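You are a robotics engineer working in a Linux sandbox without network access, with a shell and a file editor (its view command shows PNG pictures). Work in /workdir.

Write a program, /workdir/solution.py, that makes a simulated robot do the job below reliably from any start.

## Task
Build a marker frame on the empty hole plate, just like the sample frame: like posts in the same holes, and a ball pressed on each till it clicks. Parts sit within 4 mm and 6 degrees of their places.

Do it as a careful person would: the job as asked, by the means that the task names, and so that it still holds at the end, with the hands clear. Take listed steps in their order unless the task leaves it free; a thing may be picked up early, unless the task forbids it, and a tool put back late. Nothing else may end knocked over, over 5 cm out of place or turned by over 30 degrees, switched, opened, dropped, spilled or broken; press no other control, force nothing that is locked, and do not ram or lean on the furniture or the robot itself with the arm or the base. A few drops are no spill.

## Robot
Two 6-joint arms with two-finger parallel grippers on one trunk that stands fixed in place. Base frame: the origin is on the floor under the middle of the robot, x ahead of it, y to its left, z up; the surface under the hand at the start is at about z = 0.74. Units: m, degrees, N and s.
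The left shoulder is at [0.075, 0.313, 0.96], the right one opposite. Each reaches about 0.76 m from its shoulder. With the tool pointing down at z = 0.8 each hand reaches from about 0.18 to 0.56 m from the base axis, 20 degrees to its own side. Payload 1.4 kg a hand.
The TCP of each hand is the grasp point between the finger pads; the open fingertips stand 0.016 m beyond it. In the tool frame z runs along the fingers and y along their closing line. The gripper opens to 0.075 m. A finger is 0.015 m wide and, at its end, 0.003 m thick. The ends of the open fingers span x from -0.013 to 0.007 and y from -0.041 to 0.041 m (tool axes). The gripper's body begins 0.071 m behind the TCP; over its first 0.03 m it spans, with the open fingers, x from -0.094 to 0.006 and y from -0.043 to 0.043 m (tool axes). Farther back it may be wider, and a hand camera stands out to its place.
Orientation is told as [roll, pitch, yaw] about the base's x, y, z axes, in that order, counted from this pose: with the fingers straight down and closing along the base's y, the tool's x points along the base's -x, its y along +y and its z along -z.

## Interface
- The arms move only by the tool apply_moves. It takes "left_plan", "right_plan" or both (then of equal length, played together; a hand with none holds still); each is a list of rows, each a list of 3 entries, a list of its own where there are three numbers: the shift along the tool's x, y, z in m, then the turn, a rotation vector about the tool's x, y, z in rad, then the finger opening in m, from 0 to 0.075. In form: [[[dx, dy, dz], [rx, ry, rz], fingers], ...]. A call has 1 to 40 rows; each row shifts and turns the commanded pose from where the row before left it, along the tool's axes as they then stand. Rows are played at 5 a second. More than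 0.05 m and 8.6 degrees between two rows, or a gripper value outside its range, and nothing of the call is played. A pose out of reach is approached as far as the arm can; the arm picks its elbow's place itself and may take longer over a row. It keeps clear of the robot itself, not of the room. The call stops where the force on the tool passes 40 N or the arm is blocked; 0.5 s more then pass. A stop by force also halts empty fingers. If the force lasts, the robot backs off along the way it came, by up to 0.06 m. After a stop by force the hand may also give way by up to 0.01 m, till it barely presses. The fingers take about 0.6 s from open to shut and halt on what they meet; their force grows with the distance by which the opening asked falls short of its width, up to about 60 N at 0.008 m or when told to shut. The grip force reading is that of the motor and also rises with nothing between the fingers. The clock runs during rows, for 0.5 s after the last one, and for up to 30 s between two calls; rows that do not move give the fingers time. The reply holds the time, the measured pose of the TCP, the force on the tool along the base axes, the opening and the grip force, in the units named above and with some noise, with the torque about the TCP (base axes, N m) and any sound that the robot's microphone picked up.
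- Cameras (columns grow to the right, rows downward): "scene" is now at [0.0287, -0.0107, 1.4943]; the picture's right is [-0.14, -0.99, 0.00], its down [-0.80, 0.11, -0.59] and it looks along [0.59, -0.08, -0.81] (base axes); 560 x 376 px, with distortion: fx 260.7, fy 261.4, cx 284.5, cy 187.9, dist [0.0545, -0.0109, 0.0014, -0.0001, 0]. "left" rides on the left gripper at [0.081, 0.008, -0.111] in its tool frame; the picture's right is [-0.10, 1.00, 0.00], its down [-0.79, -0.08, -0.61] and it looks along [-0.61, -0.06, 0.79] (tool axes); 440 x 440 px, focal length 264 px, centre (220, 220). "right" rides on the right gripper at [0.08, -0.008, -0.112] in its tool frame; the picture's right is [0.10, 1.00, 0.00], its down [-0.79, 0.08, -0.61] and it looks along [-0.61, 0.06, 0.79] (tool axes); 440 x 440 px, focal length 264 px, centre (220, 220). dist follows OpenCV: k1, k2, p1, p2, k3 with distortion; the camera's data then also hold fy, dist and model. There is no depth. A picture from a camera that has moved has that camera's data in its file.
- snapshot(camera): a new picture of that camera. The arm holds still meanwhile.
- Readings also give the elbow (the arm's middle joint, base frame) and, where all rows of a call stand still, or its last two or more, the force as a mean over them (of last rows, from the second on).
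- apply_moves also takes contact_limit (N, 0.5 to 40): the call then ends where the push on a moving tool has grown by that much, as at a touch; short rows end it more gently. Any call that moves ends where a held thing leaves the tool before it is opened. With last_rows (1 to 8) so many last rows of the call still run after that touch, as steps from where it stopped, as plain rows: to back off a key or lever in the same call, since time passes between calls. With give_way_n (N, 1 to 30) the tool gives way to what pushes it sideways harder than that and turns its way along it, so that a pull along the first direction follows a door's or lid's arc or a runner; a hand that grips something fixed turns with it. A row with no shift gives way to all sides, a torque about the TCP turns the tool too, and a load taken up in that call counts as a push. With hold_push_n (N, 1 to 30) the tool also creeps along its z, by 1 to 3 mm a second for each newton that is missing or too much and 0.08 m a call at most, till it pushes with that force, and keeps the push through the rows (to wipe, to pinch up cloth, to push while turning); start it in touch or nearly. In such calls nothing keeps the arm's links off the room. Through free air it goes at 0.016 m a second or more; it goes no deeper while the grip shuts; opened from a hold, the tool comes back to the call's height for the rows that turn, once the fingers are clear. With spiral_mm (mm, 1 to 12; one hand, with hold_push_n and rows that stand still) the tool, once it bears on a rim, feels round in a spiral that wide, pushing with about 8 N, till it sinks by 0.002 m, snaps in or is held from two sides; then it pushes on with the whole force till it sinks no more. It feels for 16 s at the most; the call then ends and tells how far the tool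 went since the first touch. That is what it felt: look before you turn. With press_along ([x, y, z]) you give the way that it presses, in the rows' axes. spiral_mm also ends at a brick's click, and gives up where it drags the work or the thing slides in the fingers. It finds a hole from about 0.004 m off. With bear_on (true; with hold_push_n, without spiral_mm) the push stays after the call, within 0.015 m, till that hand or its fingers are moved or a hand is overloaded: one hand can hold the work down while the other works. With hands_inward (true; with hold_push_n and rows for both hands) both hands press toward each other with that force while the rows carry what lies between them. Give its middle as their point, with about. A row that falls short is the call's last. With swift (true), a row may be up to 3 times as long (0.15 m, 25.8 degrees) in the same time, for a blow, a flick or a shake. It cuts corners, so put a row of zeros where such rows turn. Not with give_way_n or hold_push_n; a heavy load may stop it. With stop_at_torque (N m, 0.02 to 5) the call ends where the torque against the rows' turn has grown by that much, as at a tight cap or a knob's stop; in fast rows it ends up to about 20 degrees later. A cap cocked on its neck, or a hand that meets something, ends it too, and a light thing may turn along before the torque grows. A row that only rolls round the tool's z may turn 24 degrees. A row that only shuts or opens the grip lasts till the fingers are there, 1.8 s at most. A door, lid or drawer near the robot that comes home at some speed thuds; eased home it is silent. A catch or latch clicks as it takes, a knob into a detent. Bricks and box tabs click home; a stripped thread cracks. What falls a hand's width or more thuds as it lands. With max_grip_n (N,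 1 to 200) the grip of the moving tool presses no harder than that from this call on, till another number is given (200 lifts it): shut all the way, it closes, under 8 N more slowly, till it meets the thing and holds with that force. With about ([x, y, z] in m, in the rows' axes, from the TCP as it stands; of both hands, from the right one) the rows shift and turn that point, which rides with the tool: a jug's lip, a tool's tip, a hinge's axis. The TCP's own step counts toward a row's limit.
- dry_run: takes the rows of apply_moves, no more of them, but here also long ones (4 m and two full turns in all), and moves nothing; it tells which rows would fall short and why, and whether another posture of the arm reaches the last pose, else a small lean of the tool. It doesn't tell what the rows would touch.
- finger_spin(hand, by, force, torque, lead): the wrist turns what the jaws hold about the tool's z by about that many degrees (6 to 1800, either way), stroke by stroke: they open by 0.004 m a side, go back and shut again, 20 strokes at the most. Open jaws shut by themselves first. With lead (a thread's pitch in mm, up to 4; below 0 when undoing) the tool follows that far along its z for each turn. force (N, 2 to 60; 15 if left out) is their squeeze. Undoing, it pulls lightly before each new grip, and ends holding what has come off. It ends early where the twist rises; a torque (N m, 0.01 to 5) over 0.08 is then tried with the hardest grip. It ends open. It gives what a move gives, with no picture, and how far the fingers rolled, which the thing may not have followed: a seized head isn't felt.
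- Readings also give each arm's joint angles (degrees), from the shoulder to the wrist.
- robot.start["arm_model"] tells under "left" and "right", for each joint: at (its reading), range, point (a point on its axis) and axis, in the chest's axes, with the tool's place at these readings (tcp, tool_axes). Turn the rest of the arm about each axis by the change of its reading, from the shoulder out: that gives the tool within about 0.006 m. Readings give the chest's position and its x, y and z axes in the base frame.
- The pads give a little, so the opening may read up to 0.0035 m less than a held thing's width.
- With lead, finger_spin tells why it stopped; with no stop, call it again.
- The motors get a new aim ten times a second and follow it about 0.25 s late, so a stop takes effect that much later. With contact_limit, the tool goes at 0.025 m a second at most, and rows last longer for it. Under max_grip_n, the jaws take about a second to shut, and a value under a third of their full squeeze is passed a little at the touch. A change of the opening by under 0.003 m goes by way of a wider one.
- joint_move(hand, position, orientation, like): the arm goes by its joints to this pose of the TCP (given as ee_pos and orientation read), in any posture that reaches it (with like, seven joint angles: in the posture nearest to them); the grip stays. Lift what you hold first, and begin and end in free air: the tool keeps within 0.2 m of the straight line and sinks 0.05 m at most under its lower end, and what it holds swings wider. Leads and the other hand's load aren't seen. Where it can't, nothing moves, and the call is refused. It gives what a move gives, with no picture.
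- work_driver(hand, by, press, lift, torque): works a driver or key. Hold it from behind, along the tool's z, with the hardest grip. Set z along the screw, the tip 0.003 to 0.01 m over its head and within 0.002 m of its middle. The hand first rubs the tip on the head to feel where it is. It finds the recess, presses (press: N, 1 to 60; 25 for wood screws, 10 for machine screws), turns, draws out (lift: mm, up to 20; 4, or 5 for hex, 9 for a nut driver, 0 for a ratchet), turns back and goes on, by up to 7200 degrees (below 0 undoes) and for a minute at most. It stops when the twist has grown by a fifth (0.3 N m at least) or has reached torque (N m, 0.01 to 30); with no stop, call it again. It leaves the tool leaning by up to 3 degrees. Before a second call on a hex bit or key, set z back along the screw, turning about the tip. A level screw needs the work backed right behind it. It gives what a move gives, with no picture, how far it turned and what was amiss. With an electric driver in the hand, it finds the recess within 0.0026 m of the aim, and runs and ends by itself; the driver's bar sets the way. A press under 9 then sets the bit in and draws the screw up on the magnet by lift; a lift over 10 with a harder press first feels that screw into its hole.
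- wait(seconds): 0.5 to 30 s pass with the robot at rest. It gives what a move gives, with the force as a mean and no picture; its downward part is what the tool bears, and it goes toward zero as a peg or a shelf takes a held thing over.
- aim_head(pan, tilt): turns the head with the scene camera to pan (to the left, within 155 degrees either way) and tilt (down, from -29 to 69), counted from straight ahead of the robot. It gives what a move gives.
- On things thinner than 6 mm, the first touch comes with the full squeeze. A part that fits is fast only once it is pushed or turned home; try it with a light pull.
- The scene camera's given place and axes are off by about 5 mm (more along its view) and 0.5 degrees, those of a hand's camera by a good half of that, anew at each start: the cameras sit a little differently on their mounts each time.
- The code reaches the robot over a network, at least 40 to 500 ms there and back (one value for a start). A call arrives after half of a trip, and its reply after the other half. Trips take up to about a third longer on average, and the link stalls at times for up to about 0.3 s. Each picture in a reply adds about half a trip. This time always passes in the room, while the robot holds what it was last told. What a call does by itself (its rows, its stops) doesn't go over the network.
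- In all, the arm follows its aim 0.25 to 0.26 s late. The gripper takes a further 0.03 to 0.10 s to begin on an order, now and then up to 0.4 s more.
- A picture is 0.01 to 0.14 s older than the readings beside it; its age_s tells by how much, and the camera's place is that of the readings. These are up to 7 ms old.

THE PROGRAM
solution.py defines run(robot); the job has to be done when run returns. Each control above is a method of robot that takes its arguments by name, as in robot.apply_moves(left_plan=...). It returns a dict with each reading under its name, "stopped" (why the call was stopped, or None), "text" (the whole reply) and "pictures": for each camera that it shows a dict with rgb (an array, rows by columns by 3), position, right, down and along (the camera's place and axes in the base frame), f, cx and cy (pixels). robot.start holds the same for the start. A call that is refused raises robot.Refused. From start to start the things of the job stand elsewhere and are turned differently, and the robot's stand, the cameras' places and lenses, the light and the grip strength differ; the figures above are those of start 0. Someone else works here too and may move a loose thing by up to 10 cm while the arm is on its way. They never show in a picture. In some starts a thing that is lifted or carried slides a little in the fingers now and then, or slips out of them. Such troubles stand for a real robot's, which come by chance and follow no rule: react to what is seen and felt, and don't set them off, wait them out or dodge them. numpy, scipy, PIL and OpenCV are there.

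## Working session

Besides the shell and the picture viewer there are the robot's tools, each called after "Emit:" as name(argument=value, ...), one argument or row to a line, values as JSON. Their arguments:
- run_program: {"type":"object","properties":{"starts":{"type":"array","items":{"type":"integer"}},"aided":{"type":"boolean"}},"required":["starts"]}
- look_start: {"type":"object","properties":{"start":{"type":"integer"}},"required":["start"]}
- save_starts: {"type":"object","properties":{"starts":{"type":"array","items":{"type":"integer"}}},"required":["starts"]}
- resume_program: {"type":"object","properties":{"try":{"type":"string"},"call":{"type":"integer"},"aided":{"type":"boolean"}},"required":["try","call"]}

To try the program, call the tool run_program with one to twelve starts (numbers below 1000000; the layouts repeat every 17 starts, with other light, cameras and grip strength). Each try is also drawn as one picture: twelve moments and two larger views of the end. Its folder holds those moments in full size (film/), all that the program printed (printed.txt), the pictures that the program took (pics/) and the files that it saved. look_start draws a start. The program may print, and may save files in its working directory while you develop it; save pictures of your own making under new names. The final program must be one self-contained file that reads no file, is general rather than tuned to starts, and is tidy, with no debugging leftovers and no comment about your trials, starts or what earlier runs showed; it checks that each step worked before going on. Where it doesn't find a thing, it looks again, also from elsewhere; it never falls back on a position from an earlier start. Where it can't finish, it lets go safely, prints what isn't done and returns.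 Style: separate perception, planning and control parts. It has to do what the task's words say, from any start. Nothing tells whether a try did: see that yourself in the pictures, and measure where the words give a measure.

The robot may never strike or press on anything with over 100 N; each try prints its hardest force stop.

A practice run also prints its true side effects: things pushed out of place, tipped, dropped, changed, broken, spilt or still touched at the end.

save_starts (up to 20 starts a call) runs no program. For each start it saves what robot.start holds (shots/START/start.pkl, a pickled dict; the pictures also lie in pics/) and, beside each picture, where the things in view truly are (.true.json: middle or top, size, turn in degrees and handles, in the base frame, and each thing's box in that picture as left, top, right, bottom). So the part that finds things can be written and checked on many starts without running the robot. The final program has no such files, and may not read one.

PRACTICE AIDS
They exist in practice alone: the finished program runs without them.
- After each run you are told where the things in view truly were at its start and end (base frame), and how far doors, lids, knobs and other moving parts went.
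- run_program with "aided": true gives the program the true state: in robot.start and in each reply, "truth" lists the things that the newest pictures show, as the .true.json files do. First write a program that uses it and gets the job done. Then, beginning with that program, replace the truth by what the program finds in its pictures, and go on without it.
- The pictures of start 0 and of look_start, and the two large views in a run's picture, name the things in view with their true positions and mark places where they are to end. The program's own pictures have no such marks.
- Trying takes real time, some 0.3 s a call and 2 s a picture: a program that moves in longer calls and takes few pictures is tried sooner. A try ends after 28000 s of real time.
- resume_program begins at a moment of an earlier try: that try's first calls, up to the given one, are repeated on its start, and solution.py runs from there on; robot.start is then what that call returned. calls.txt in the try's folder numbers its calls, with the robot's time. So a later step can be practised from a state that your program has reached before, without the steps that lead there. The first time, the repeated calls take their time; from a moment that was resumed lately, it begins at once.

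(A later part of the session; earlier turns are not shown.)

```bash
cd /workdir && cat src/p0_head.py src/p1_kin.py
```

```text
"""Build a marker frame on the empty hole plate, like the sample frame.

The head camera tells roughly where things are.  The hand cameras measure them
exactly; the white rings of the plate also show how far each hand truly is
from where its motors say.  Every part is then picked, measured in the fingers,
lined up over its hole or stud and pressed home, and the result is looked at.

Sections: geometry, things, kinematics, perception, planning, control, the job.
Lengths are in metres and angles in radians.
"""
from dataclasses import dataclass, field, replace
from functools import cached_property, lru_cache, partial

import cv2
import numpy as np
from scipy.optimize import least_squares, linear_sum_assignment
from scipy.spatial.transform import Rotation

# =============================================================================
# Geometry
# =============================================================================

MM = 0.001
DEG = np.pi / 180
UP = np.array([0.0, 0.0, 1.0])
X, Y, Z = range(3)


def score_of(scored):
    return scored[0]


def norm(v):
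    return np.linalg.norm(v, axis=-1)


def unit(v):
    return v / np.maximum(norm(v), 1e-12)[..., None]


def dot(a, b):
    return np.sum(a * b, axis=-1)


def ramp(value, low, high):
    """0 at low, 1 at high, level beyond them."""
    return np.clip((value - low) / (high - low), 0, 1)


def angle_between(a, b):
    return np.arccos(np.clip(dot(unit(a), unit(b)), -1, 1))


def heading(angle):
    """Level unit vectors at these angles from the x axis."""
    angle = np.asarray(angle, float)
    return np.stack([np.cos(angle), np.sin(angle), np.zeros_like(angle)], -1)


def turn(vector):
    return Rotation.from_rotvec(vector).as_matrix()


def turn_vector(matrix):
    return Rotation.from_matrix(matrix).as_rotvec()


def turn_about(axis, angle):
    """Rotation matrices about one coordinate axis, for any array of angles."""
    angle = np.asarray(angle, float)
    j, k = (axis + 1) % 3, (axis + 2) % 3
    matrix = np.zeros(angle.shape + (3, 3))
    matrix[..., axis, axis] = 1
    matrix[..., j, j] = matrix[..., k, k] = np.cos(angle)
    matrix[..., k, j] = np.sin(angle)
    matrix[..., j, k] = -np.sin(angle)
    return matrix


def turn_between(a, b):
    """The smallest rotation that takes direction a to direction b."""
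    return turn(unit(np.cross(a, b)) * angle_between(a, b))


def across(axis):
    """Two unit vectors at right angles to the axis and to each other."""
    one = unit(np.cross([0.0, 1.0, 0.0] if abs(axis[Y]) < 0.9 else UP, axis))
    return one, np.cross(axis, one)


def grid_of(*ranges):
    """All combinations of the given values, one to a row."""
    return np.stack(np.meshgrid(*ranges, indexing="ij"), -1).reshape(-1, len(ranges))


def spread(reach, step):
    count = int(round(reach / step))
    return np.arange(-count, count + 1) * step


@dataclass(frozen=True)
class Pose:
    """A rigid placement, or an array of them."""
    rot: np.ndarray
    pos: np.ndarray

    def __matmul__(self, other):
        return Pose(self.rot @ other.rot, self.place(other.pos))

    def __getitem__(self, index):
        return Pose(self.rot[index], self.pos[index])

    def place(self, points):
        return self.pos + np.einsum("...ij,...j->...i", self.rot, points)

    def place_all(self, points):
        """Every point under every pose."""
        return self.pos[..., None, :] + points @ np.swapaxes(self.rot, -1, -2)

    def inverse(self):
        back = np.swapaxes(self.rot, -1, -2)
        return Pose(back, -np.einsum("...ij,...j->...i", back, self.pos))

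    def shifted(self, shift):
        pos = self.pos + shift
        return Pose(np.broadcast_to(self.rot, pos.shape + (3,)), pos)

    def turned(self, rot, about):
        return Pose(rot @ self.rot, about + rot @ (self.pos - about))

    @property
    def yaw(self):
        return np.arctan2(self.rot[..., Y, X], self.rot[..., X, X])


def level_pose(x, y, z, yaw):
    return Pose(turn_about(Z, yaw), np.stack(np.broadcast_arrays(x, y, z), -1).astype(float))


# =============================================================================
# Things
# =============================================================================

TABLE_Z = 0.74
PLATE_Z = TABLE_Z + 20 * MM
WORK_AREA = np.array([[0.21, -0.53], [0.93, 0.53]])

# The plate's frame lies on its top, amid the holes, x along the lettered side.
HOLES = np.array([[(i - 1.5) * 0.05, (j - 1) * 0.05, 0] for j in range(3) for i in range(4)])
HOLE_NAMES = [letter + digit for digit in "123" for letter in "ABCD"]
RING_RADIUS = 7.28 * MM
PLATE_MIDDLE = np.array([-5, -4, 0]) * MM
PLATE_HALF = np.array([101, 76]) * MM
CORNER_MARK = np.array([-96.5, -72, 0]) * MM
HOLDER_HALF = np.array([64, 47]) * MM
HOLDER_NESTS = grid_of([-42, 0, 42], [-25, 25], [0]) * MM
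PEG_HOLDER_Z, HOLE_HOLDER_Z = TABLE_Z + 12 * MM, TABLE_Z + 20 * MM

STUD_LENGTH, STUD_RADIUS = 9 * MM, 2.5 * MM
SOCKET_RADIUS = 7 * MM


@dataclass(frozen=True)
class Kind:
    """A sort of part.  Its origin is a post's shoulder or a ball's middle."""
    name: str
    colour: str
    radius: float
    body: float      # length of the coloured body above the origin
    below: float     # from the origin down to the foot's or socket's end
    stroke: float    # how far it travels from first entering to being home

    @property
    def above(self):
        return self.body + STUD_LENGTH if self.body else self.radius


BALL = Kind("ball", "pale", 12 * MM, 0.0, 20 * MM, STUD_LENGTH)
POSTS = tuple(Kind(name + " post", colour, 6.5 * MM, body * MM, 15 * MM, 15 * MM)
              for name, colour, body in
              (("short", "red", 26), ("medium", "yellow", 44), ("long", "blue", 62)))
LYING_BALL_TILT = 73 * DEG


@dataclass(frozen=True, eq=False)
class Part:
    kind: Kind
    origin: np.ndarray
    axis: np.ndarray = field(default_factory=UP.copy)

    def at(self, height):
        return self.origin + height * self.axis

    def moved(self, pose):
        return Part(self.kind, pose.place(self.origin), pose.rot @ self.axis)

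    @property
    def middle(self):
        return self.at(self.kind.body / 2)

    @property
    def tip(self):
        """The end that goes first into the hole or onto the stud."""
        return self.at(-self.kind.below)

    @property
    def tilt(self):
        return angle_between(self.axis, UP)

    @property
    def upright(self):
        return self.tilt < 20 * DEG


def seated(kind, plate, hole, post_kind=None):
    """A part as it sits when home: a post in the hole, or a ball on that post."""
    height = post_kind.body + BALL.below if kind is BALL else 0.0
    return Part(kind, HOLES[hole] + height * UP).moved(plate)


def covers(pose, half, points, margin=0.0):
    """Whether points lie over the rectangle of this half size about the pose."""
    local = pose.inverse().place(points)
    return np.all(np.abs(local[..., :2]) < half + margin, axis=-1)


def plate_middle(plate):
    return Pose(plate.rot, plate.place(PLATE_MIDDLE))


# The fingers in the tool frame: wedges with one edge along z.
FINGER_TIP = np.array([4.5, 1.5, 16.0]) * MM   # y counts from the inner face
FINGER_NEAR_X = 7 * MM
FINGER_Z = np.array([-70, -48, -6, 8, 16]) * MM
FINGER_FAR_X = np.array([-76, -54, -17, -7, 1]) * MM
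FINGER_THICKNESS = np.array([24, 22.5, 6.5, 4, 3]) * MM
FULL_OPENING = 75 * MM


def inside_hand(points, opening, margin):
    """Whether points of the tool frame lie in the fingers or the gripper's body."""
    x, y, z = points[..., X], np.abs(points[..., Y]) - opening / 2, points[..., Z]
    finger = ((z < FINGER_Z[-1] + margin) & (y > -margin)
              & (y < np.interp(z, FINGER_Z, FINGER_THICKNESS) + margin)
              & (x > np.interp(z, FINGER_Z, FINGER_FAR_X) - margin))
    body = (z < -58 * MM) & (np.abs(points[..., Y]) < max(opening / 2 + 28 * MM, 48 * MM))
    return (finger | body) & (x < FINGER_NEAR_X + margin) & (x > -0.1)


# =============================================================================
# Kinematics
# =============================================================================

SIDES = {"left": 1, "right": -1}
TOOL_DOWN = np.diag([-1.0, 1.0, -1.0])
SHOULDER = np.array([0.06, 0.3, 0.9593])
SHOULDER_OFFSET, UPPER_ARM, WRIST = 0.02, 0.264, 0.0742
FOREARM, FOREARM_BEND = np.hypot(0.245, 0.06), np.arctan2(0.06, 0.245)
WRIST_TO_TCP = np.array([0.044, 0.0, 0.1657])
JOINT_RANGE = np.array([[-100, -25, 34, -80, 12, -110], [110, 100, 166, 82, 168, 110]]) * DEG


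def tool_rotation(tilt, yaw):
    """Fingers closing level, leaning by tilt so that they point along yaw."""
    return turn_about(Z, yaw) @ turn_about(Y, -np.asarray(tilt)) @ TOOL_DOWN


def shoulder_of(side):
    return SHOULDER * [1, side, 1]


def bearing(side, point):
    """Direction of a point as seen from the shoulder."""
    offset = point - shoulder_of(side)
    return np.arctan2(offset[..., Y], offset[..., X])


def forward(q, side):
    """Tool pose for joint angles (the wrist's yaw reads 90 degrees when straight)."""
    upper = q[..., 1]
    fore = upper + q[..., 2] - FOREARM_BEND
    pitch = q[..., 1:4].sum(-1)
    out = (SHOULDER_OFFSET + UPPER_ARM * np.sin(upper) + FOREARM * np.sin(fore)
           + WRIST * np.sin(pitch))
    high = UPPER_ARM * np.cos(upper) + FOREARM * np.cos(fore) + WRIST * np.cos(pitch)
    swing = -side * q[..., 0]
    rot = (turn_about(Z, swing) @ turn_about(Y, pitch)
           @ turn_about(X, -side * (q[..., 4] - np.pi / 2)) @ turn_about(Z, -side * q[..., 5]))
    wrist = shoulder_of(side) + heading(swing) * out[..., None] + UP * high[..., None]
    return Pose(rot, wrist + rot @ WRIST_TO_TCP)


def inverse(pose, side):
    """Joint angles for tool poses; NaN where the arm is too short."""
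    wrist = pose.pos - pose.rot @ WRIST_TO_TCP - shoulder_of(side)
    swing = np.arctan2(wrist[..., Y], wrist[..., X])
    rot = turn_about(Z, -swing) @ pose.rot
    pitch = np.arctan2(rot[..., X, Z], rot[..., Z, Z]) % (2 * np.pi)
    yaw = np.arcsin(np.clip(-rot[..., Y, Z], -1, 1))
    roll = np.arctan2(rot[..., Y, X], rot[..., Y, Y])
    out = norm(wrist[..., :2]) - SHOULDER_OFFSET - WRIST * np.sin(pitch)
    high = wrist[..., Z] - WRIST * np.cos(pitch)
    cosine = (out ** 2 + high ** 2 - UPPER_ARM ** 2 - FOREARM ** 2) / (2 * UPPER_ARM * FOREARM)
    bend = np.arccos(np.where(np.abs(cosine) <= 1, cosine, np.nan))
    upper = np.arctan2(out, high) - np.arctan2(FOREARM * np.sin(bend),
                                               UPPER_ARM + FOREARM * np.cos(bend))
    elbow = bend + FOREARM_BEND
    return np.stack([-side * swing, upper, elbow, pitch - upper - elbow,
                     np.pi / 2 - side * yaw, -side * roll], -1)


def in_range(q, slack=0.0):
    return np.all((q > JOINT_RANGE[0] - slack) & (q < JOINT_RANGE[1] + slack), axis=-1)


def jacobian(q, side, point):
    """How a point of the tool frame moves, and the tool turns, with each joint."""
    step = 1e-5
    here, there = forward(q, side), forward(q + step * np.eye(6), side)
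    return np.vstack([(there.place(point) - here.place(point)).T,
                      turn_vector(there.rot @ here.rot.T).T]) / step


def blend(q, joint_doubt, pose, turn_doubt, side):
    """The joint angles that agree best with rough ones and with a reading of the tool's pose."""
    here = forward(q, side)
    doubt = np.repeat([0.08 * MM, turn_doubt], 3)
    slopes = jacobian(q, side, np.zeros(3)) / doubt[:, None]
    miss = np.concatenate([pose.pos - here.pos, turn_vector(pose.rot @ here.rot.T)]) / doubt
    return q + np.linalg.solve(slopes.T @ slopes + np.eye(6) / joint_doubt ** 2, slopes.T @ miss)


def weight_torques(q):
    """Rough torques (N m) of the arm's own weight on its six joints."""
    upper = np.sin(q[..., 1])
    fore = np.sin(q[..., 1] + q[..., 2] - FOREARM_BEND)
    pitch, yaw = q[..., 1:4].sum(-1), q[..., 4] - np.pi / 2
    wrist = np.sin(pitch) * (0.87 + 0.62 * np.cos(yaw))
    elbow = wrist + 4.9 * fore
    none = np.zeros_like(upper)
    return np.stack([none, elbow + 8.3 * upper, elbow, wrist,
                     0.62 * np.cos(pitch) * np.sin(yaw), none], -1)


def sliding_lag(q):
    """How far the aims lie ahead of joints that slide back, and of joints that slide forth."""
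    load = np.abs(weight_torques(q)) * [0, 1, 0, 0, 0, 0]
    return (([0.6, 0.6, 1.4, 1.35, 1.1, 0.9] + 0.14 * load) * DEG,
            ([0.6, 0.5, 0.85, 1.45, 1.05, 0.85] + 0.11 * load) * DEG)


@dataclass(frozen=True)
class ArmModel:
    """How the true tool pose follows from what the motors read."""
    side: int
    values: np.ndarray

    # Joint zeros, sag per N m, the shoulder's shift and lean, the tool's shift and turn.
    SPREAD = np.concatenate([np.array([0.6, 0.6, 0.5, 2.2, 1.8, 2.0]) * DEG,
                             np.array([0.04, 0.08, 0.25, 0.25]) * DEG,
                             np.array([7, 4, 2.5]) * MM, np.array([0.4, 0.4]) * DEG,
                             np.full(3, 1.0 * MM), np.full(3, 0.25 * DEG)])

    @classmethod
    def typical(cls, side):
        values = np.zeros(len(cls.SPREAD))
        values[6:10] = np.array([0.02, 0.07, 0.35, 0.3]) * DEG
        values[13:15] = np.array([0.4 * side, -0.7]) * DEG
        return cls(side, values)

    @cached_property
    def mount(self):
        rot, shoulder = turn([*self.values[13:15], 0]), shoulder_of(self.side)
        return Pose(rot, shoulder - rot @ shoulder + self.values[10:13])

    @cached_property
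    def flange(self):
        return Pose(turn(self.values[18:21]), self.values[15:18])

    def joint_errors(self, q):
        return self.values[:6] + weight_torques(q) * np.r_[0, self.values[6:10], 0]

    def pose(self, q):
        return self.mount @ forward(q + self.joint_errors(q), self.side) @ self.flange

    def joints(self, pose):
        true = inverse(self.mount.inverse() @ pose @ self.flange.inverse(), self.side)
        return true - self.joint_errors(true - self.joint_errors(true))
```

```bash
cd /workdir && sed -n 1,420p src/p2_see.py
```

```text
# =============================================================================
# Perception: pictures
# =============================================================================

TABLE_COLOUR = np.array([0.85, 1.0, 0.86])   # under white light, green set to 1


def table_colour(rgb):
    """The table's colour in a picture: that of its greenest large area."""
    smooth = cv2.blur(rgb.astype(np.float32), (5, 5))
    r, g, b = np.moveaxis(smooth, -1, 0)
    greenness = g / (r + b + 1) * (g > 60)
    return np.median(smooth[np.abs(greenness - np.percentile(greenness, 92)) < 0.015], axis=0)


def camera_pose(picture):
    axes = np.stack([picture["right"], picture["down"], picture["along"]], 1)
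    return Pose(Rotation.from_matrix(axes).as_matrix(), np.array(picture["position"], float))


def sample(image, pixels, outside=0.0):
    """Interpolated values of an image at any array of (column, row) places."""
    flat = np.nan_to_num(pixels.reshape(-1, 2), nan=-9).astype(np.float32)
    width = 1024
    padded = np.zeros((-(-max(len(flat), 1) // width) * width, 2), np.float32)
    padded[:len(flat)] = flat
    values = cv2.remap(image, padded.reshape(-1, width, 2), None, cv2.INTER_LINEAR,
                       borderMode=cv2.BORDER_CONSTANT, borderValue=(outside,) * 3)
    return values.reshape(len(padded), -1)[:len(flat)].reshape(pixels.shape[:-1] + image.shape[2:])


class View:
    """A white-balanced picture with its camera, and the hand if that is in it."""

    def __init__(self, picture, camera, table, tool=None, opening=None):
        self.camera, self.tool, self.opening = camera, tool, opening
        self.focal = np.array([picture["f"], picture.get("fy", picture["f"])])
        self.centre = np.array([picture["cx"], picture["cy"]]) - 0.5
        self.distortion = np.array(picture.get("dist", np.zeros(5)), float)
        self.rgb = (picture["rgb"] * (TABLE_COLOUR / table)).astype(np.float32)
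        self.size = np.array(self.rgb.shape[1::-1])

    @property
    def eye(self):
        return self.camera.pos

    def project(self, points):
        local = (points - self.eye) @ self.camera.rot
        flat = local[..., :2] / np.maximum(local[..., 2:], 1e-3)
        if self.distortion.any():
            k1, k2, p1, p2, k3 = self.distortion
            x, y = flat[..., 0], flat[..., 1]
            r2 = np.minimum(x * x + y * y, 4.0)
            radial = 1 + r2 * (k1 + r2 * (k2 + r2 * k3))
            flat = np.stack([x * radial + 2 * p1 * x * y + p2 * (r2 + 2 * x * x),
                             y * radial + 2 * p2 * x * y + p1 * (r2 + 2 * y * y)], -1)
        return flat * self.focal + self.centre

    def rays(self, pixels):
        flat = ((pixels - self.centre) / self.focal).reshape(-1, 1, 2)
        flat = cv2.undistortPoints(flat, np.eye(3), self.distortion).reshape(pixels.shape)
        return unit(np.concatenate([flat, np.ones_like(flat[..., :1])], -1)) @ self.camera.rot.T

    def at_height(self, points, z):
        """Where the lines of sight through these points come to height z."""
        rays = points - self.eye
        return self.eye + rays * ((z - self.eye[Z]) / np.minimum(rays[..., Z], -1e-4))[..., None]

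    def shows(self, points, margin=1.5 * MM):
        """Whether points are in the picture and not behind the hand."""
        pixels = self.project(points)
        shown = np.all((pixels > 3) & (pixels < self.size - 4), axis=-1)
        if self.tool is not None:
            to_tool = self.tool.inverse()
            eye = to_tool.place(self.eye)
            rays = to_tool.place(points) - eye
            depths = np.minimum(np.arange(0.06, 0.175, 0.0025), norm(rays)[..., None])
            along = eye + unit(rays)[..., None, :] * depths[..., None]
            shown &= ~inside_hand(along, self.opening, margin).any(-1)
        return shown

    @cached_property
    def likeness(self):
        """For each colour that matters, how much every pixel looks like it (0 to 1)."""
        r, g, b = np.moveaxis(self.rgb, -1, 0)
        light = (r + g + b) / 3
        hue = (g - b) / np.maximum(r - b, 0.05)
        scale = np.maximum(light, 0.3)
        warmth, greenness = (r - b) / scale, (g - (r + b) / 2) / scale
        maps = {
            "red": ramp((r - g) / scale, 0.05, 0.4) * ramp(hue, 0.55, 0.35) * ramp(r, 1.15, 0.95),
            "orange": ramp(r - b, 0.4, 0.8) * ramp(hue, 0.2, 0.3) * ramp(hue, 0.65, 0.55),
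            "yellow": ramp(warmth, 0.35, 0.65) * ramp(hue, 0.48, 0.6) * ramp(light, 0.12, 0.25),
            "blue": ramp(-warmth, 0.12, 0.5),
            "beige": ramp(warmth, 0.07, 0.13) * ramp(greenness, 0.1, 0.06) * ramp(light, 0.7, 0.95),
            "pale": ramp(greenness, 0.125, 0.06) * ramp(np.abs(warmth), 0.15, 0.08)
            * ramp(light, 0.45, 0.65),
            "green": ramp(greenness, 0.07, 0.12) * ramp(np.abs(warmth), 0.3, 0.15)
            * ramp(light, 0.3, 0.45),
            "dark": ramp(self.rgb.max(-1), 0.6, 0.35),
        }
        return {name: image.astype(np.float32) for name, image in maps.items()}

    @cached_property
    def contrast(self):
        """Linear colour mixes, in which an edge of that colour keeps its exact place."""
        r, g, b = np.moveaxis(self.rgb, -1, 0)
        light = (r + g + b) / 3
        return {"red": r - g, "yellow": (r + g) / 2 - b, "blue": b - r, "dark": -light,
                "white": self.rgb.min(-1),
                "any": np.stack([light, r + b - 2 * g, 1.2 * (r - b)], -1)}


class Chart:
    """A picture redrawn on a level plane, as if seen from straight above."""

    def __init__(self, view, low, high, cell, z):
        self.low, self.cell = np.array(low[:2]), cell
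        xs, ys = np.meshgrid(np.arange(low[X], high[X], cell), np.arange(low[Y], high[Y], cell))
        self.points = np.stack([xs, ys, np.full_like(xs, z)], -1)
        self.pixels = view.project(self.points)
        step = 1 if view.tool is None else 4
        shown = view.shows(self.points[::step, ::step], 3 * MM).astype(np.float32)
        self.shown = cv2.resize(shown, xs.shape[::-1], interpolation=cv2.INTER_LINEAR)

    def draw(self, image):
        return sample(image, self.pixels)

    def read(self, drawing, points):
        return sample(drawing, (points[..., :2] - self.low) / self.cell)

    def offsets(self, reach):
        """The (x, y) places of the cells of a square filter."""
        steps = spread(reach, self.cell)
        return np.stack(np.meshgrid(steps, steps), -1)


def contrast_filter(inside, outside):
    return (inside / inside.sum() - outside / outside.sum()).astype(np.float32)


# =============================================================================
# Perception: plates, holders and clutter
# =============================================================================

def find_rectangles(chart, drawing, half, count, least):
    """Level poses (yaw up to a half turn) of the best matching rectangles."""
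    offsets = chart.offsets(norm(half) + 12 * MM)
    yaws = np.arange(0, 180, 3) * DEG
    scores = []
    for yaw in yaws:
        beyond = np.max(np.abs(offsets @ turn_about(Z, yaw)[:2, :2]) - half, axis=-1)
        kernel = contrast_filter((beyond < 0) & (beyond > -20 * MM), (beyond > 0) & (beyond < 10 * MM))
        scores.append(cv2.filter2D(drawing, -1, kernel))
    best, yaw_index = np.max(scores, axis=0), np.argmax(scores, axis=0)
    found = []
    while len(found) < count and best.max() > least:
        cell = np.unravel_index(best.argmax(), best.shape)
        found.append(level_pose(*chart.points[cell], yaws[yaw_index[cell]]))
        best[norm(chart.points - chart.points[cell]) < 1.8 * half.min()] = 0
    return found


def ring_response(view, chart):
    distance = norm(chart.offsets(13 * MM))
    kernel = contrast_filter(np.abs(distance - RING_RADIUS) < 1.3 * MM,
                             (distance < 4 * MM) | (np.abs(distance - 11.5 * MM) < 1.3 * MM))
    return cv2.filter2D(chart.draw(view.contrast["white"]), -1, kernel) * chart.shown


def search_plate(view, guess, reach, swing):
    """The level pose near the guess that best explains rings, outline and corner mark.

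    Returns it with its score and, for each hole, the nearest ring and its strength.
    """
    span = reach + 0.15
    chart = Chart(view, guess.pos - span, guess.pos + span, 1.5 * MM, PLATE_Z)
    rings = ring_response(view, chart)
    rings = np.clip(rings / max(np.percentile(rings, 99.95), 0.05), 0, 1).astype(np.float32)
    soft_rings = cv2.GaussianBlur(cv2.dilate(rings, np.ones((5, 5))), (0, 0), 1.5)
    mark = cv2.GaussianBlur(chart.draw(view.likeness["orange"]), (0, 0), 3)
    dark = (chart.draw(view.likeness["dark"]) - 0.5) * chart.shown

    steps = grid_of(spread(reach, 3 * MM), spread(reach, 3 * MM), spread(swing, 1.5 * DEG))
    poses = level_pose(guess.pos[X] + steps[:, 0], guess.pos[Y] + steps[:, 1], PLATE_Z,
                       guess.yaw + steps[:, 2])
    border = np.array([[x, y, 0] for x in (-1, -0.5, 0, 0.5, 1) for y in (-1, -0.33, 0.33, 1)
                       if 1 in (abs(x), abs(y))])
    inner = PLATE_MIDDLE + border * [*(PLATE_HALF - 6 * MM), 0]
    scores = (chart.read(soft_rings, poses.place_all(HOLES)).sum(-1)
              + 4 * chart.read(mark, poses.place(CORNER_MARK))
              + 8 * chart.read(dark, poses.place_all(inner)).mean(-1))
    pose = poses[scores.argmax()]

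    around = np.pad(grid_of(*[spread(7 * MM, 0.5 * MM)] * 2), ((0, 0), (0, 1)))
    places = pose.place(HOLES)[:, None] + around
    strength = chart.read(rings, places)
    return pose, scores.max(), places[np.arange(len(HOLES)), strength.argmax(1)], strength.max(1)


def nudged(pose, change):
    return Pose(turn(change[3:]) @ pose.rot, pose.pos + change[:3])


@dataclass(frozen=True)
class PlateSight:
    """A plate as one picture shows it, with the covariance of (shift, turn)."""
    pose: Pose
    covariance: np.ndarray
    rings: int


def track_plate(view, guess, least_rings):
    """Fit the plate's full pose to its white rings, from a guess a few mm off."""
    doubt = np.repeat([6 * MM, 1 * DEG], 3)
    spokes = np.tile(heading(np.arange(20) * 18 * DEG), (len(HOLES), 1))
    hole_of = np.repeat(np.arange(len(HOLES)), 20)
    on_ring = HOLES[hole_of] + spokes * RING_RADIUS
    shown = view.shows(guess.place(on_ring), 2.5 * MM)
    change = np.zeros(6)
    for reach in (4.5 * MM, 3.2 * MM, 2.6 * MM):
        pose = nudged(guess, change * doubt)
        steps = np.linspace(-reach, reach, 25)
        profile = sample(view.contrast["white"], view.project(
            pose.place(on_ring[:, None] + spokes[:, None] * steps[:, None])))
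        floor = np.maximum(profile[:, :3].min(1), profile[:, -3:].min(1))
        height = profile.max(1) - floor
        good = shown & (floor < 0.65) & (height > 0.2)
        if good.sum() < 20:
            return None
        weight = np.clip(profile - (floor + 0.4 * height)[:, None], 0, None)[good]
        ridge = on_ring[good] + spokes[good] * (weight @ steps / weight.sum(1))[:, None]
        seen = view.project(pose.place(ridge))
        tangent = view.project(pose.place(ridge + np.cross(UP, spokes[good]) * 1e-4)) - seen
        normal = unit(tangent[:, ::-1] * [1, -1])

        def misfit(values):
            pixels = view.project(nudged(guess, values * doubt).place(on_ring[good]))
            return np.concatenate([dot(pixels - seen, normal) / 0.25, values])

        fit = least_squares(misfit, change, loss="soft_l1")
        change = fit.x
    agreeing = np.bincount(hole_of[good][np.abs(fit.fun[:-6]) < 2], minlength=len(HOLES))
    rings = int(np.sum(agreeing >= 8))
    if rings < least_rings or agreeing.sum() < 0.7 * good.sum():
        return None
    covariance = np.linalg.inv(fit.jac.T @ fit.jac) * np.outer(doubt, doubt)
    return PlateSight(nudged(guess, change * doubt), covariance, rings)


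def locate_plate(view, guess, least_rings):
    """The plate's pose in a hand camera's picture, when the guess may be far off."""
    pose, score, rings, strength = search_plate(view, guess, 30 * MM, 9 * DEG)
    clear = strength > 0.35
    if clear.sum() < 4 or score < 5:
        return None
    doubt = np.repeat([15 * MM, 4 * DEG], 3)
    seen = view.project(rings[clear])

    def misfit(values):
        pixels = view.project(nudged(pose, values * doubt).place(HOLES[clear]))
        return np.concatenate([(pixels - seen).ravel() / 0.7, values])

    change = least_squares(misfit, np.zeros(6), loss="soft_l1").x
    return track_plate(view, nudged(pose, change * doubt), least_rings)


def find_plates(view):
    """Rough poses of the hole plates in the head camera's picture, the clearest first."""
    chart = Chart(view, *WORK_AREA, 4 * MM, (TABLE_Z + PLATE_Z) / 2)
    found = []
    for middle in find_rectangles(chart, chart.draw(view.likeness["dark"]), PLATE_HALF, 4, 0.35):
        tries = []
        for yaw in (middle.yaw, middle.yaw + np.pi):
            pos = middle.pos - turn_about(Z, yaw) @ PLATE_MIDDLE
            tries.append(search_plate(view, level_pose(*pos, yaw), 12 * MM, 6 * DEG)[:2])
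        found.append(max(tries, key=lambda result: result[1]))
    return [pose for pose, score in sorted(found, key=lambda result: -result[1]) if score > 8][:2]


def find_holders(view):
    """The poses of the holders' tops.  The one with dark holes is the thicker."""
    chart = Chart(view, *WORK_AREA, 3 * MM, PEG_HOLDER_Z)
    around = grid_of(*[spread(8 * MM, 2 * MM)] * 2, [0])
    holders = []
    for pose in find_rectangles(chart, chart.draw(view.likeness["beige"]), HOLDER_HALF, 2, 0.45):
        light = sample(view.contrast["white"], view.project(pose.place(HOLDER_NESTS[:, None] + around)))
        holed = np.median(light.min(1)) < 0.55 * np.median(light)
        holders.append(Pose(pose.rot, view.at_height(pose.pos, HOLE_HOLDER_Z if holed else PEG_HOLDER_Z)))
    return holders


def find_bulky_things(view):
    """Large coloured patches, as (pose of the highest that their top may be, half size)."""
    chart = Chart(view, WORK_AREA[0], WORK_AREA[1] + [0.3, 0.4], 3 * MM, TABLE_Z)
    found = []
    for colour in ("red", "yellow", "blue"):
        mask = (chart.draw(view.likeness[colour]) > 0.2).astype(np.uint8)
        mask = cv2.morphologyEx(mask, cv2.MORPH_CLOSE, np.ones((5, 5)))
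        mask = cv2.morphologyEx(mask, cv2.MORPH_OPEN, np.ones((9, 9)))
        for contour in cv2.findContours(mask, cv2.RETR_EXTERNAL, cv2.CHAIN_APPROX_SIMPLE)[0]:
            middle, size, angle = cv2.minAreaRect(contour)
            half = np.array(size) * chart.cell / 2
            if half.prod() > (20 * MM) ** 2:
                height = np.clip(3 * half.min() - 70 * MM, 5 * MM, 0.4)
                place = chart.low + np.array(middle) * chart.cell
                found.append((level_pose(*place, TABLE_Z + height, angle * DEG), half))
    return found


# =============================================================================
# Perception: posts, balls and fingertips
# =============================================================================

BEVEL = 0.4 * MM        # how much its rounded rims shorten a post's outline
COLOUR_FRINGE = 0.7     # pixels by which colour fades out inside an outline
GLOW = 0.1              # pixels by which a pale ball looks larger than it is


def silhouette_scores(view, kind, middles, axes, likeness):
    """For many placements of a part: its colour within the outline, less that round it."""
    rays = unit(middles - view.eye)
    slant = dot(axes, rays)[:, None]
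    lengthwise = unit(axes - rays * slant + 1e-6)
    crosswise = np.cross(rays, lengthwise) * kind.radius
    if kind is BALL:
        half_length = kind.radius
        circle = heading(np.arange(10) * 36 * DEG)[:, :2]
        inside, outside = np.vstack([0.3 * circle[::2], 0.75 * circle]), 1.35 * circle
    else:
        half_length = kind.body / 2 * np.sqrt(1 - slant ** 2) + kind.radius * np.abs(slant)
        inside = grid_of(np.linspace(-0.8, 0.8, 6), [-0.55, 0, 0.55])
        outside = np.vstack([grid_of([-0.5, 0, 0.5], [-1.6, 1.6]), grid_of([-1.25, 1.25], [-0.4, 0.4])])

    def mean_at(pattern):
        points = (middles[:, None] + (lengthwise * half_length)[:, None] * pattern[:, :1]
                  + crosswise[:, None] * pattern[:, 1:])
        return sample(likeness, view.project(points)).mean(1)

    return mean_at(inside) - 0.6 * mean_at(outside)


def spot_part(view, kind, seed, reach, step, support, likeness):
    """How a part best stands, and a post best lies, near the line of sight through seed.

    Returns (score, part) for each, the better first.
    """
    floor = support(view.at_height(seed, PLATE_Z + kind.body / 2))
    shifts = np.pad(grid_of(*[spread(reach, step)] * 2), ((0, 0), (0, 1)))

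    def best(axis, z, bonus=0.0):
        middles = view.at_height(seed, z) + shifts
        scores = silhouette_scores(view, kind, middles, np.broadcast_to(axis, middles.shape), likeness)
        return scores.max() + bonus, Part(kind, middles[scores.argmax()] - axis * kind.body / 2, axis)

    if kind is BALL:
        return [best(UP, floor + BALL.below)]
    standing = best(UP, max(floor, TABLE_Z + kind.below) + kind.body / 2, 0.1)
    lying = max((best(axis, floor + kind.radius) for axis in heading(np.arange(0, 180, 12) * DEG)), key=score_of)
    return sorted([standing, lying], key=score_of, reverse=True)


def paint_out(view, likeness, part, grow):
    """Remove a part's outline from a colour map, so that it is not found again."""
    ends = view.project(np.array([part.origin, part.at(part.kind.body)]))
    depth = dot(part.middle - view.eye, view.camera.rot[:, Z])
    width = 2 * part.kind.radius * view.focal[0] / max(depth, 0.05) + 2 * grow
    start, end = (tuple(int(v) for v in np.clip(np.round(16 * p), -1e5, 1e5)) for p in ends)
    cv2.line(likeness, start, end, 0.0, int(np.ceil(width)), cv2.LINE_8, 4)


def likeness_without(view, kind, known):
    likeness = view.likeness[kind.colour].copy()
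    for part in known:
        if part.kind is kind:
            paint_out(view, likeness, part, 1.5)
    return likeness


def spot_parts(view, kind, support, known):
    """All that looks like a part of this kind, with scores, other than those known."""
    likeness = likeness_without(view, kind, known)
    chart = Chart(view, *WORK_AREA, 2 * MM, PLATE_Z + kind.body / 2)
    blur = 0.6 * kind.radius / chart.cell
    untried = chart.shown.copy()
    found = []
    for _ in range(40):
        drawing = chart.draw(likeness)
        blobs = (cv2.GaussianBlur(drawing, (0, 0), blur)
                 - cv2.GaussianBlur(drawing, (0, 0), 3 * blur)) * untried
        if blobs.max() < 0.17:
            break
        seed = chart.points[np.unravel_index(blobs.argmax(), blobs.shape)]
        score, part = spot_part(view, kind, seed, 8 * MM + kind.body / 2, 1.5 * MM, support, likeness)[0]
        untried[norm(chart.points - seed) < 2 * kind.radius] = 0
        if score > 0.45:
            found.append((score, part))
            paint_out(view, likeness, part, 1.5)
    return found


def arc(centre, radius, toward, sideways, angles):
    """Points and tangents of a circle, the angles counted from the direction toward."""
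    cos, sin = np.cos(angles)[:, None], np.sin(angles)[:, None]
    return centre + radius * (cos * toward + sin * sideways), cos * sideways - sin * toward


def cylinder_outline(eye, part, low, high, radius):
    """The two sides of a cylinder on the part's axis, and a maker of arcs round it."""
    offset = eye - part.origin
    level = offset - dot(offset, part.axis) * part.axis
    toward = unit(level + 1e-9)
    sideways = np.cross(part.axis, toward)
    edge = np.arccos(min(radius / norm(level), 0.9))
    heights = np.linspace(low + 2 * MM, high - 2 * MM, 4 + int((high - low) / (8 * MM)))
    feet = arc(part.origin, radius, toward, sideways, np.array([-edge, edge]))[0]
    points = (feet[:, None] + heights[:, None] * part.axis).reshape(-1, 3)

    def rim(height, far, angles, rim_radius=radius):
        return arc(part.at(height), rim_radius, -toward if far else toward, sideways,
```

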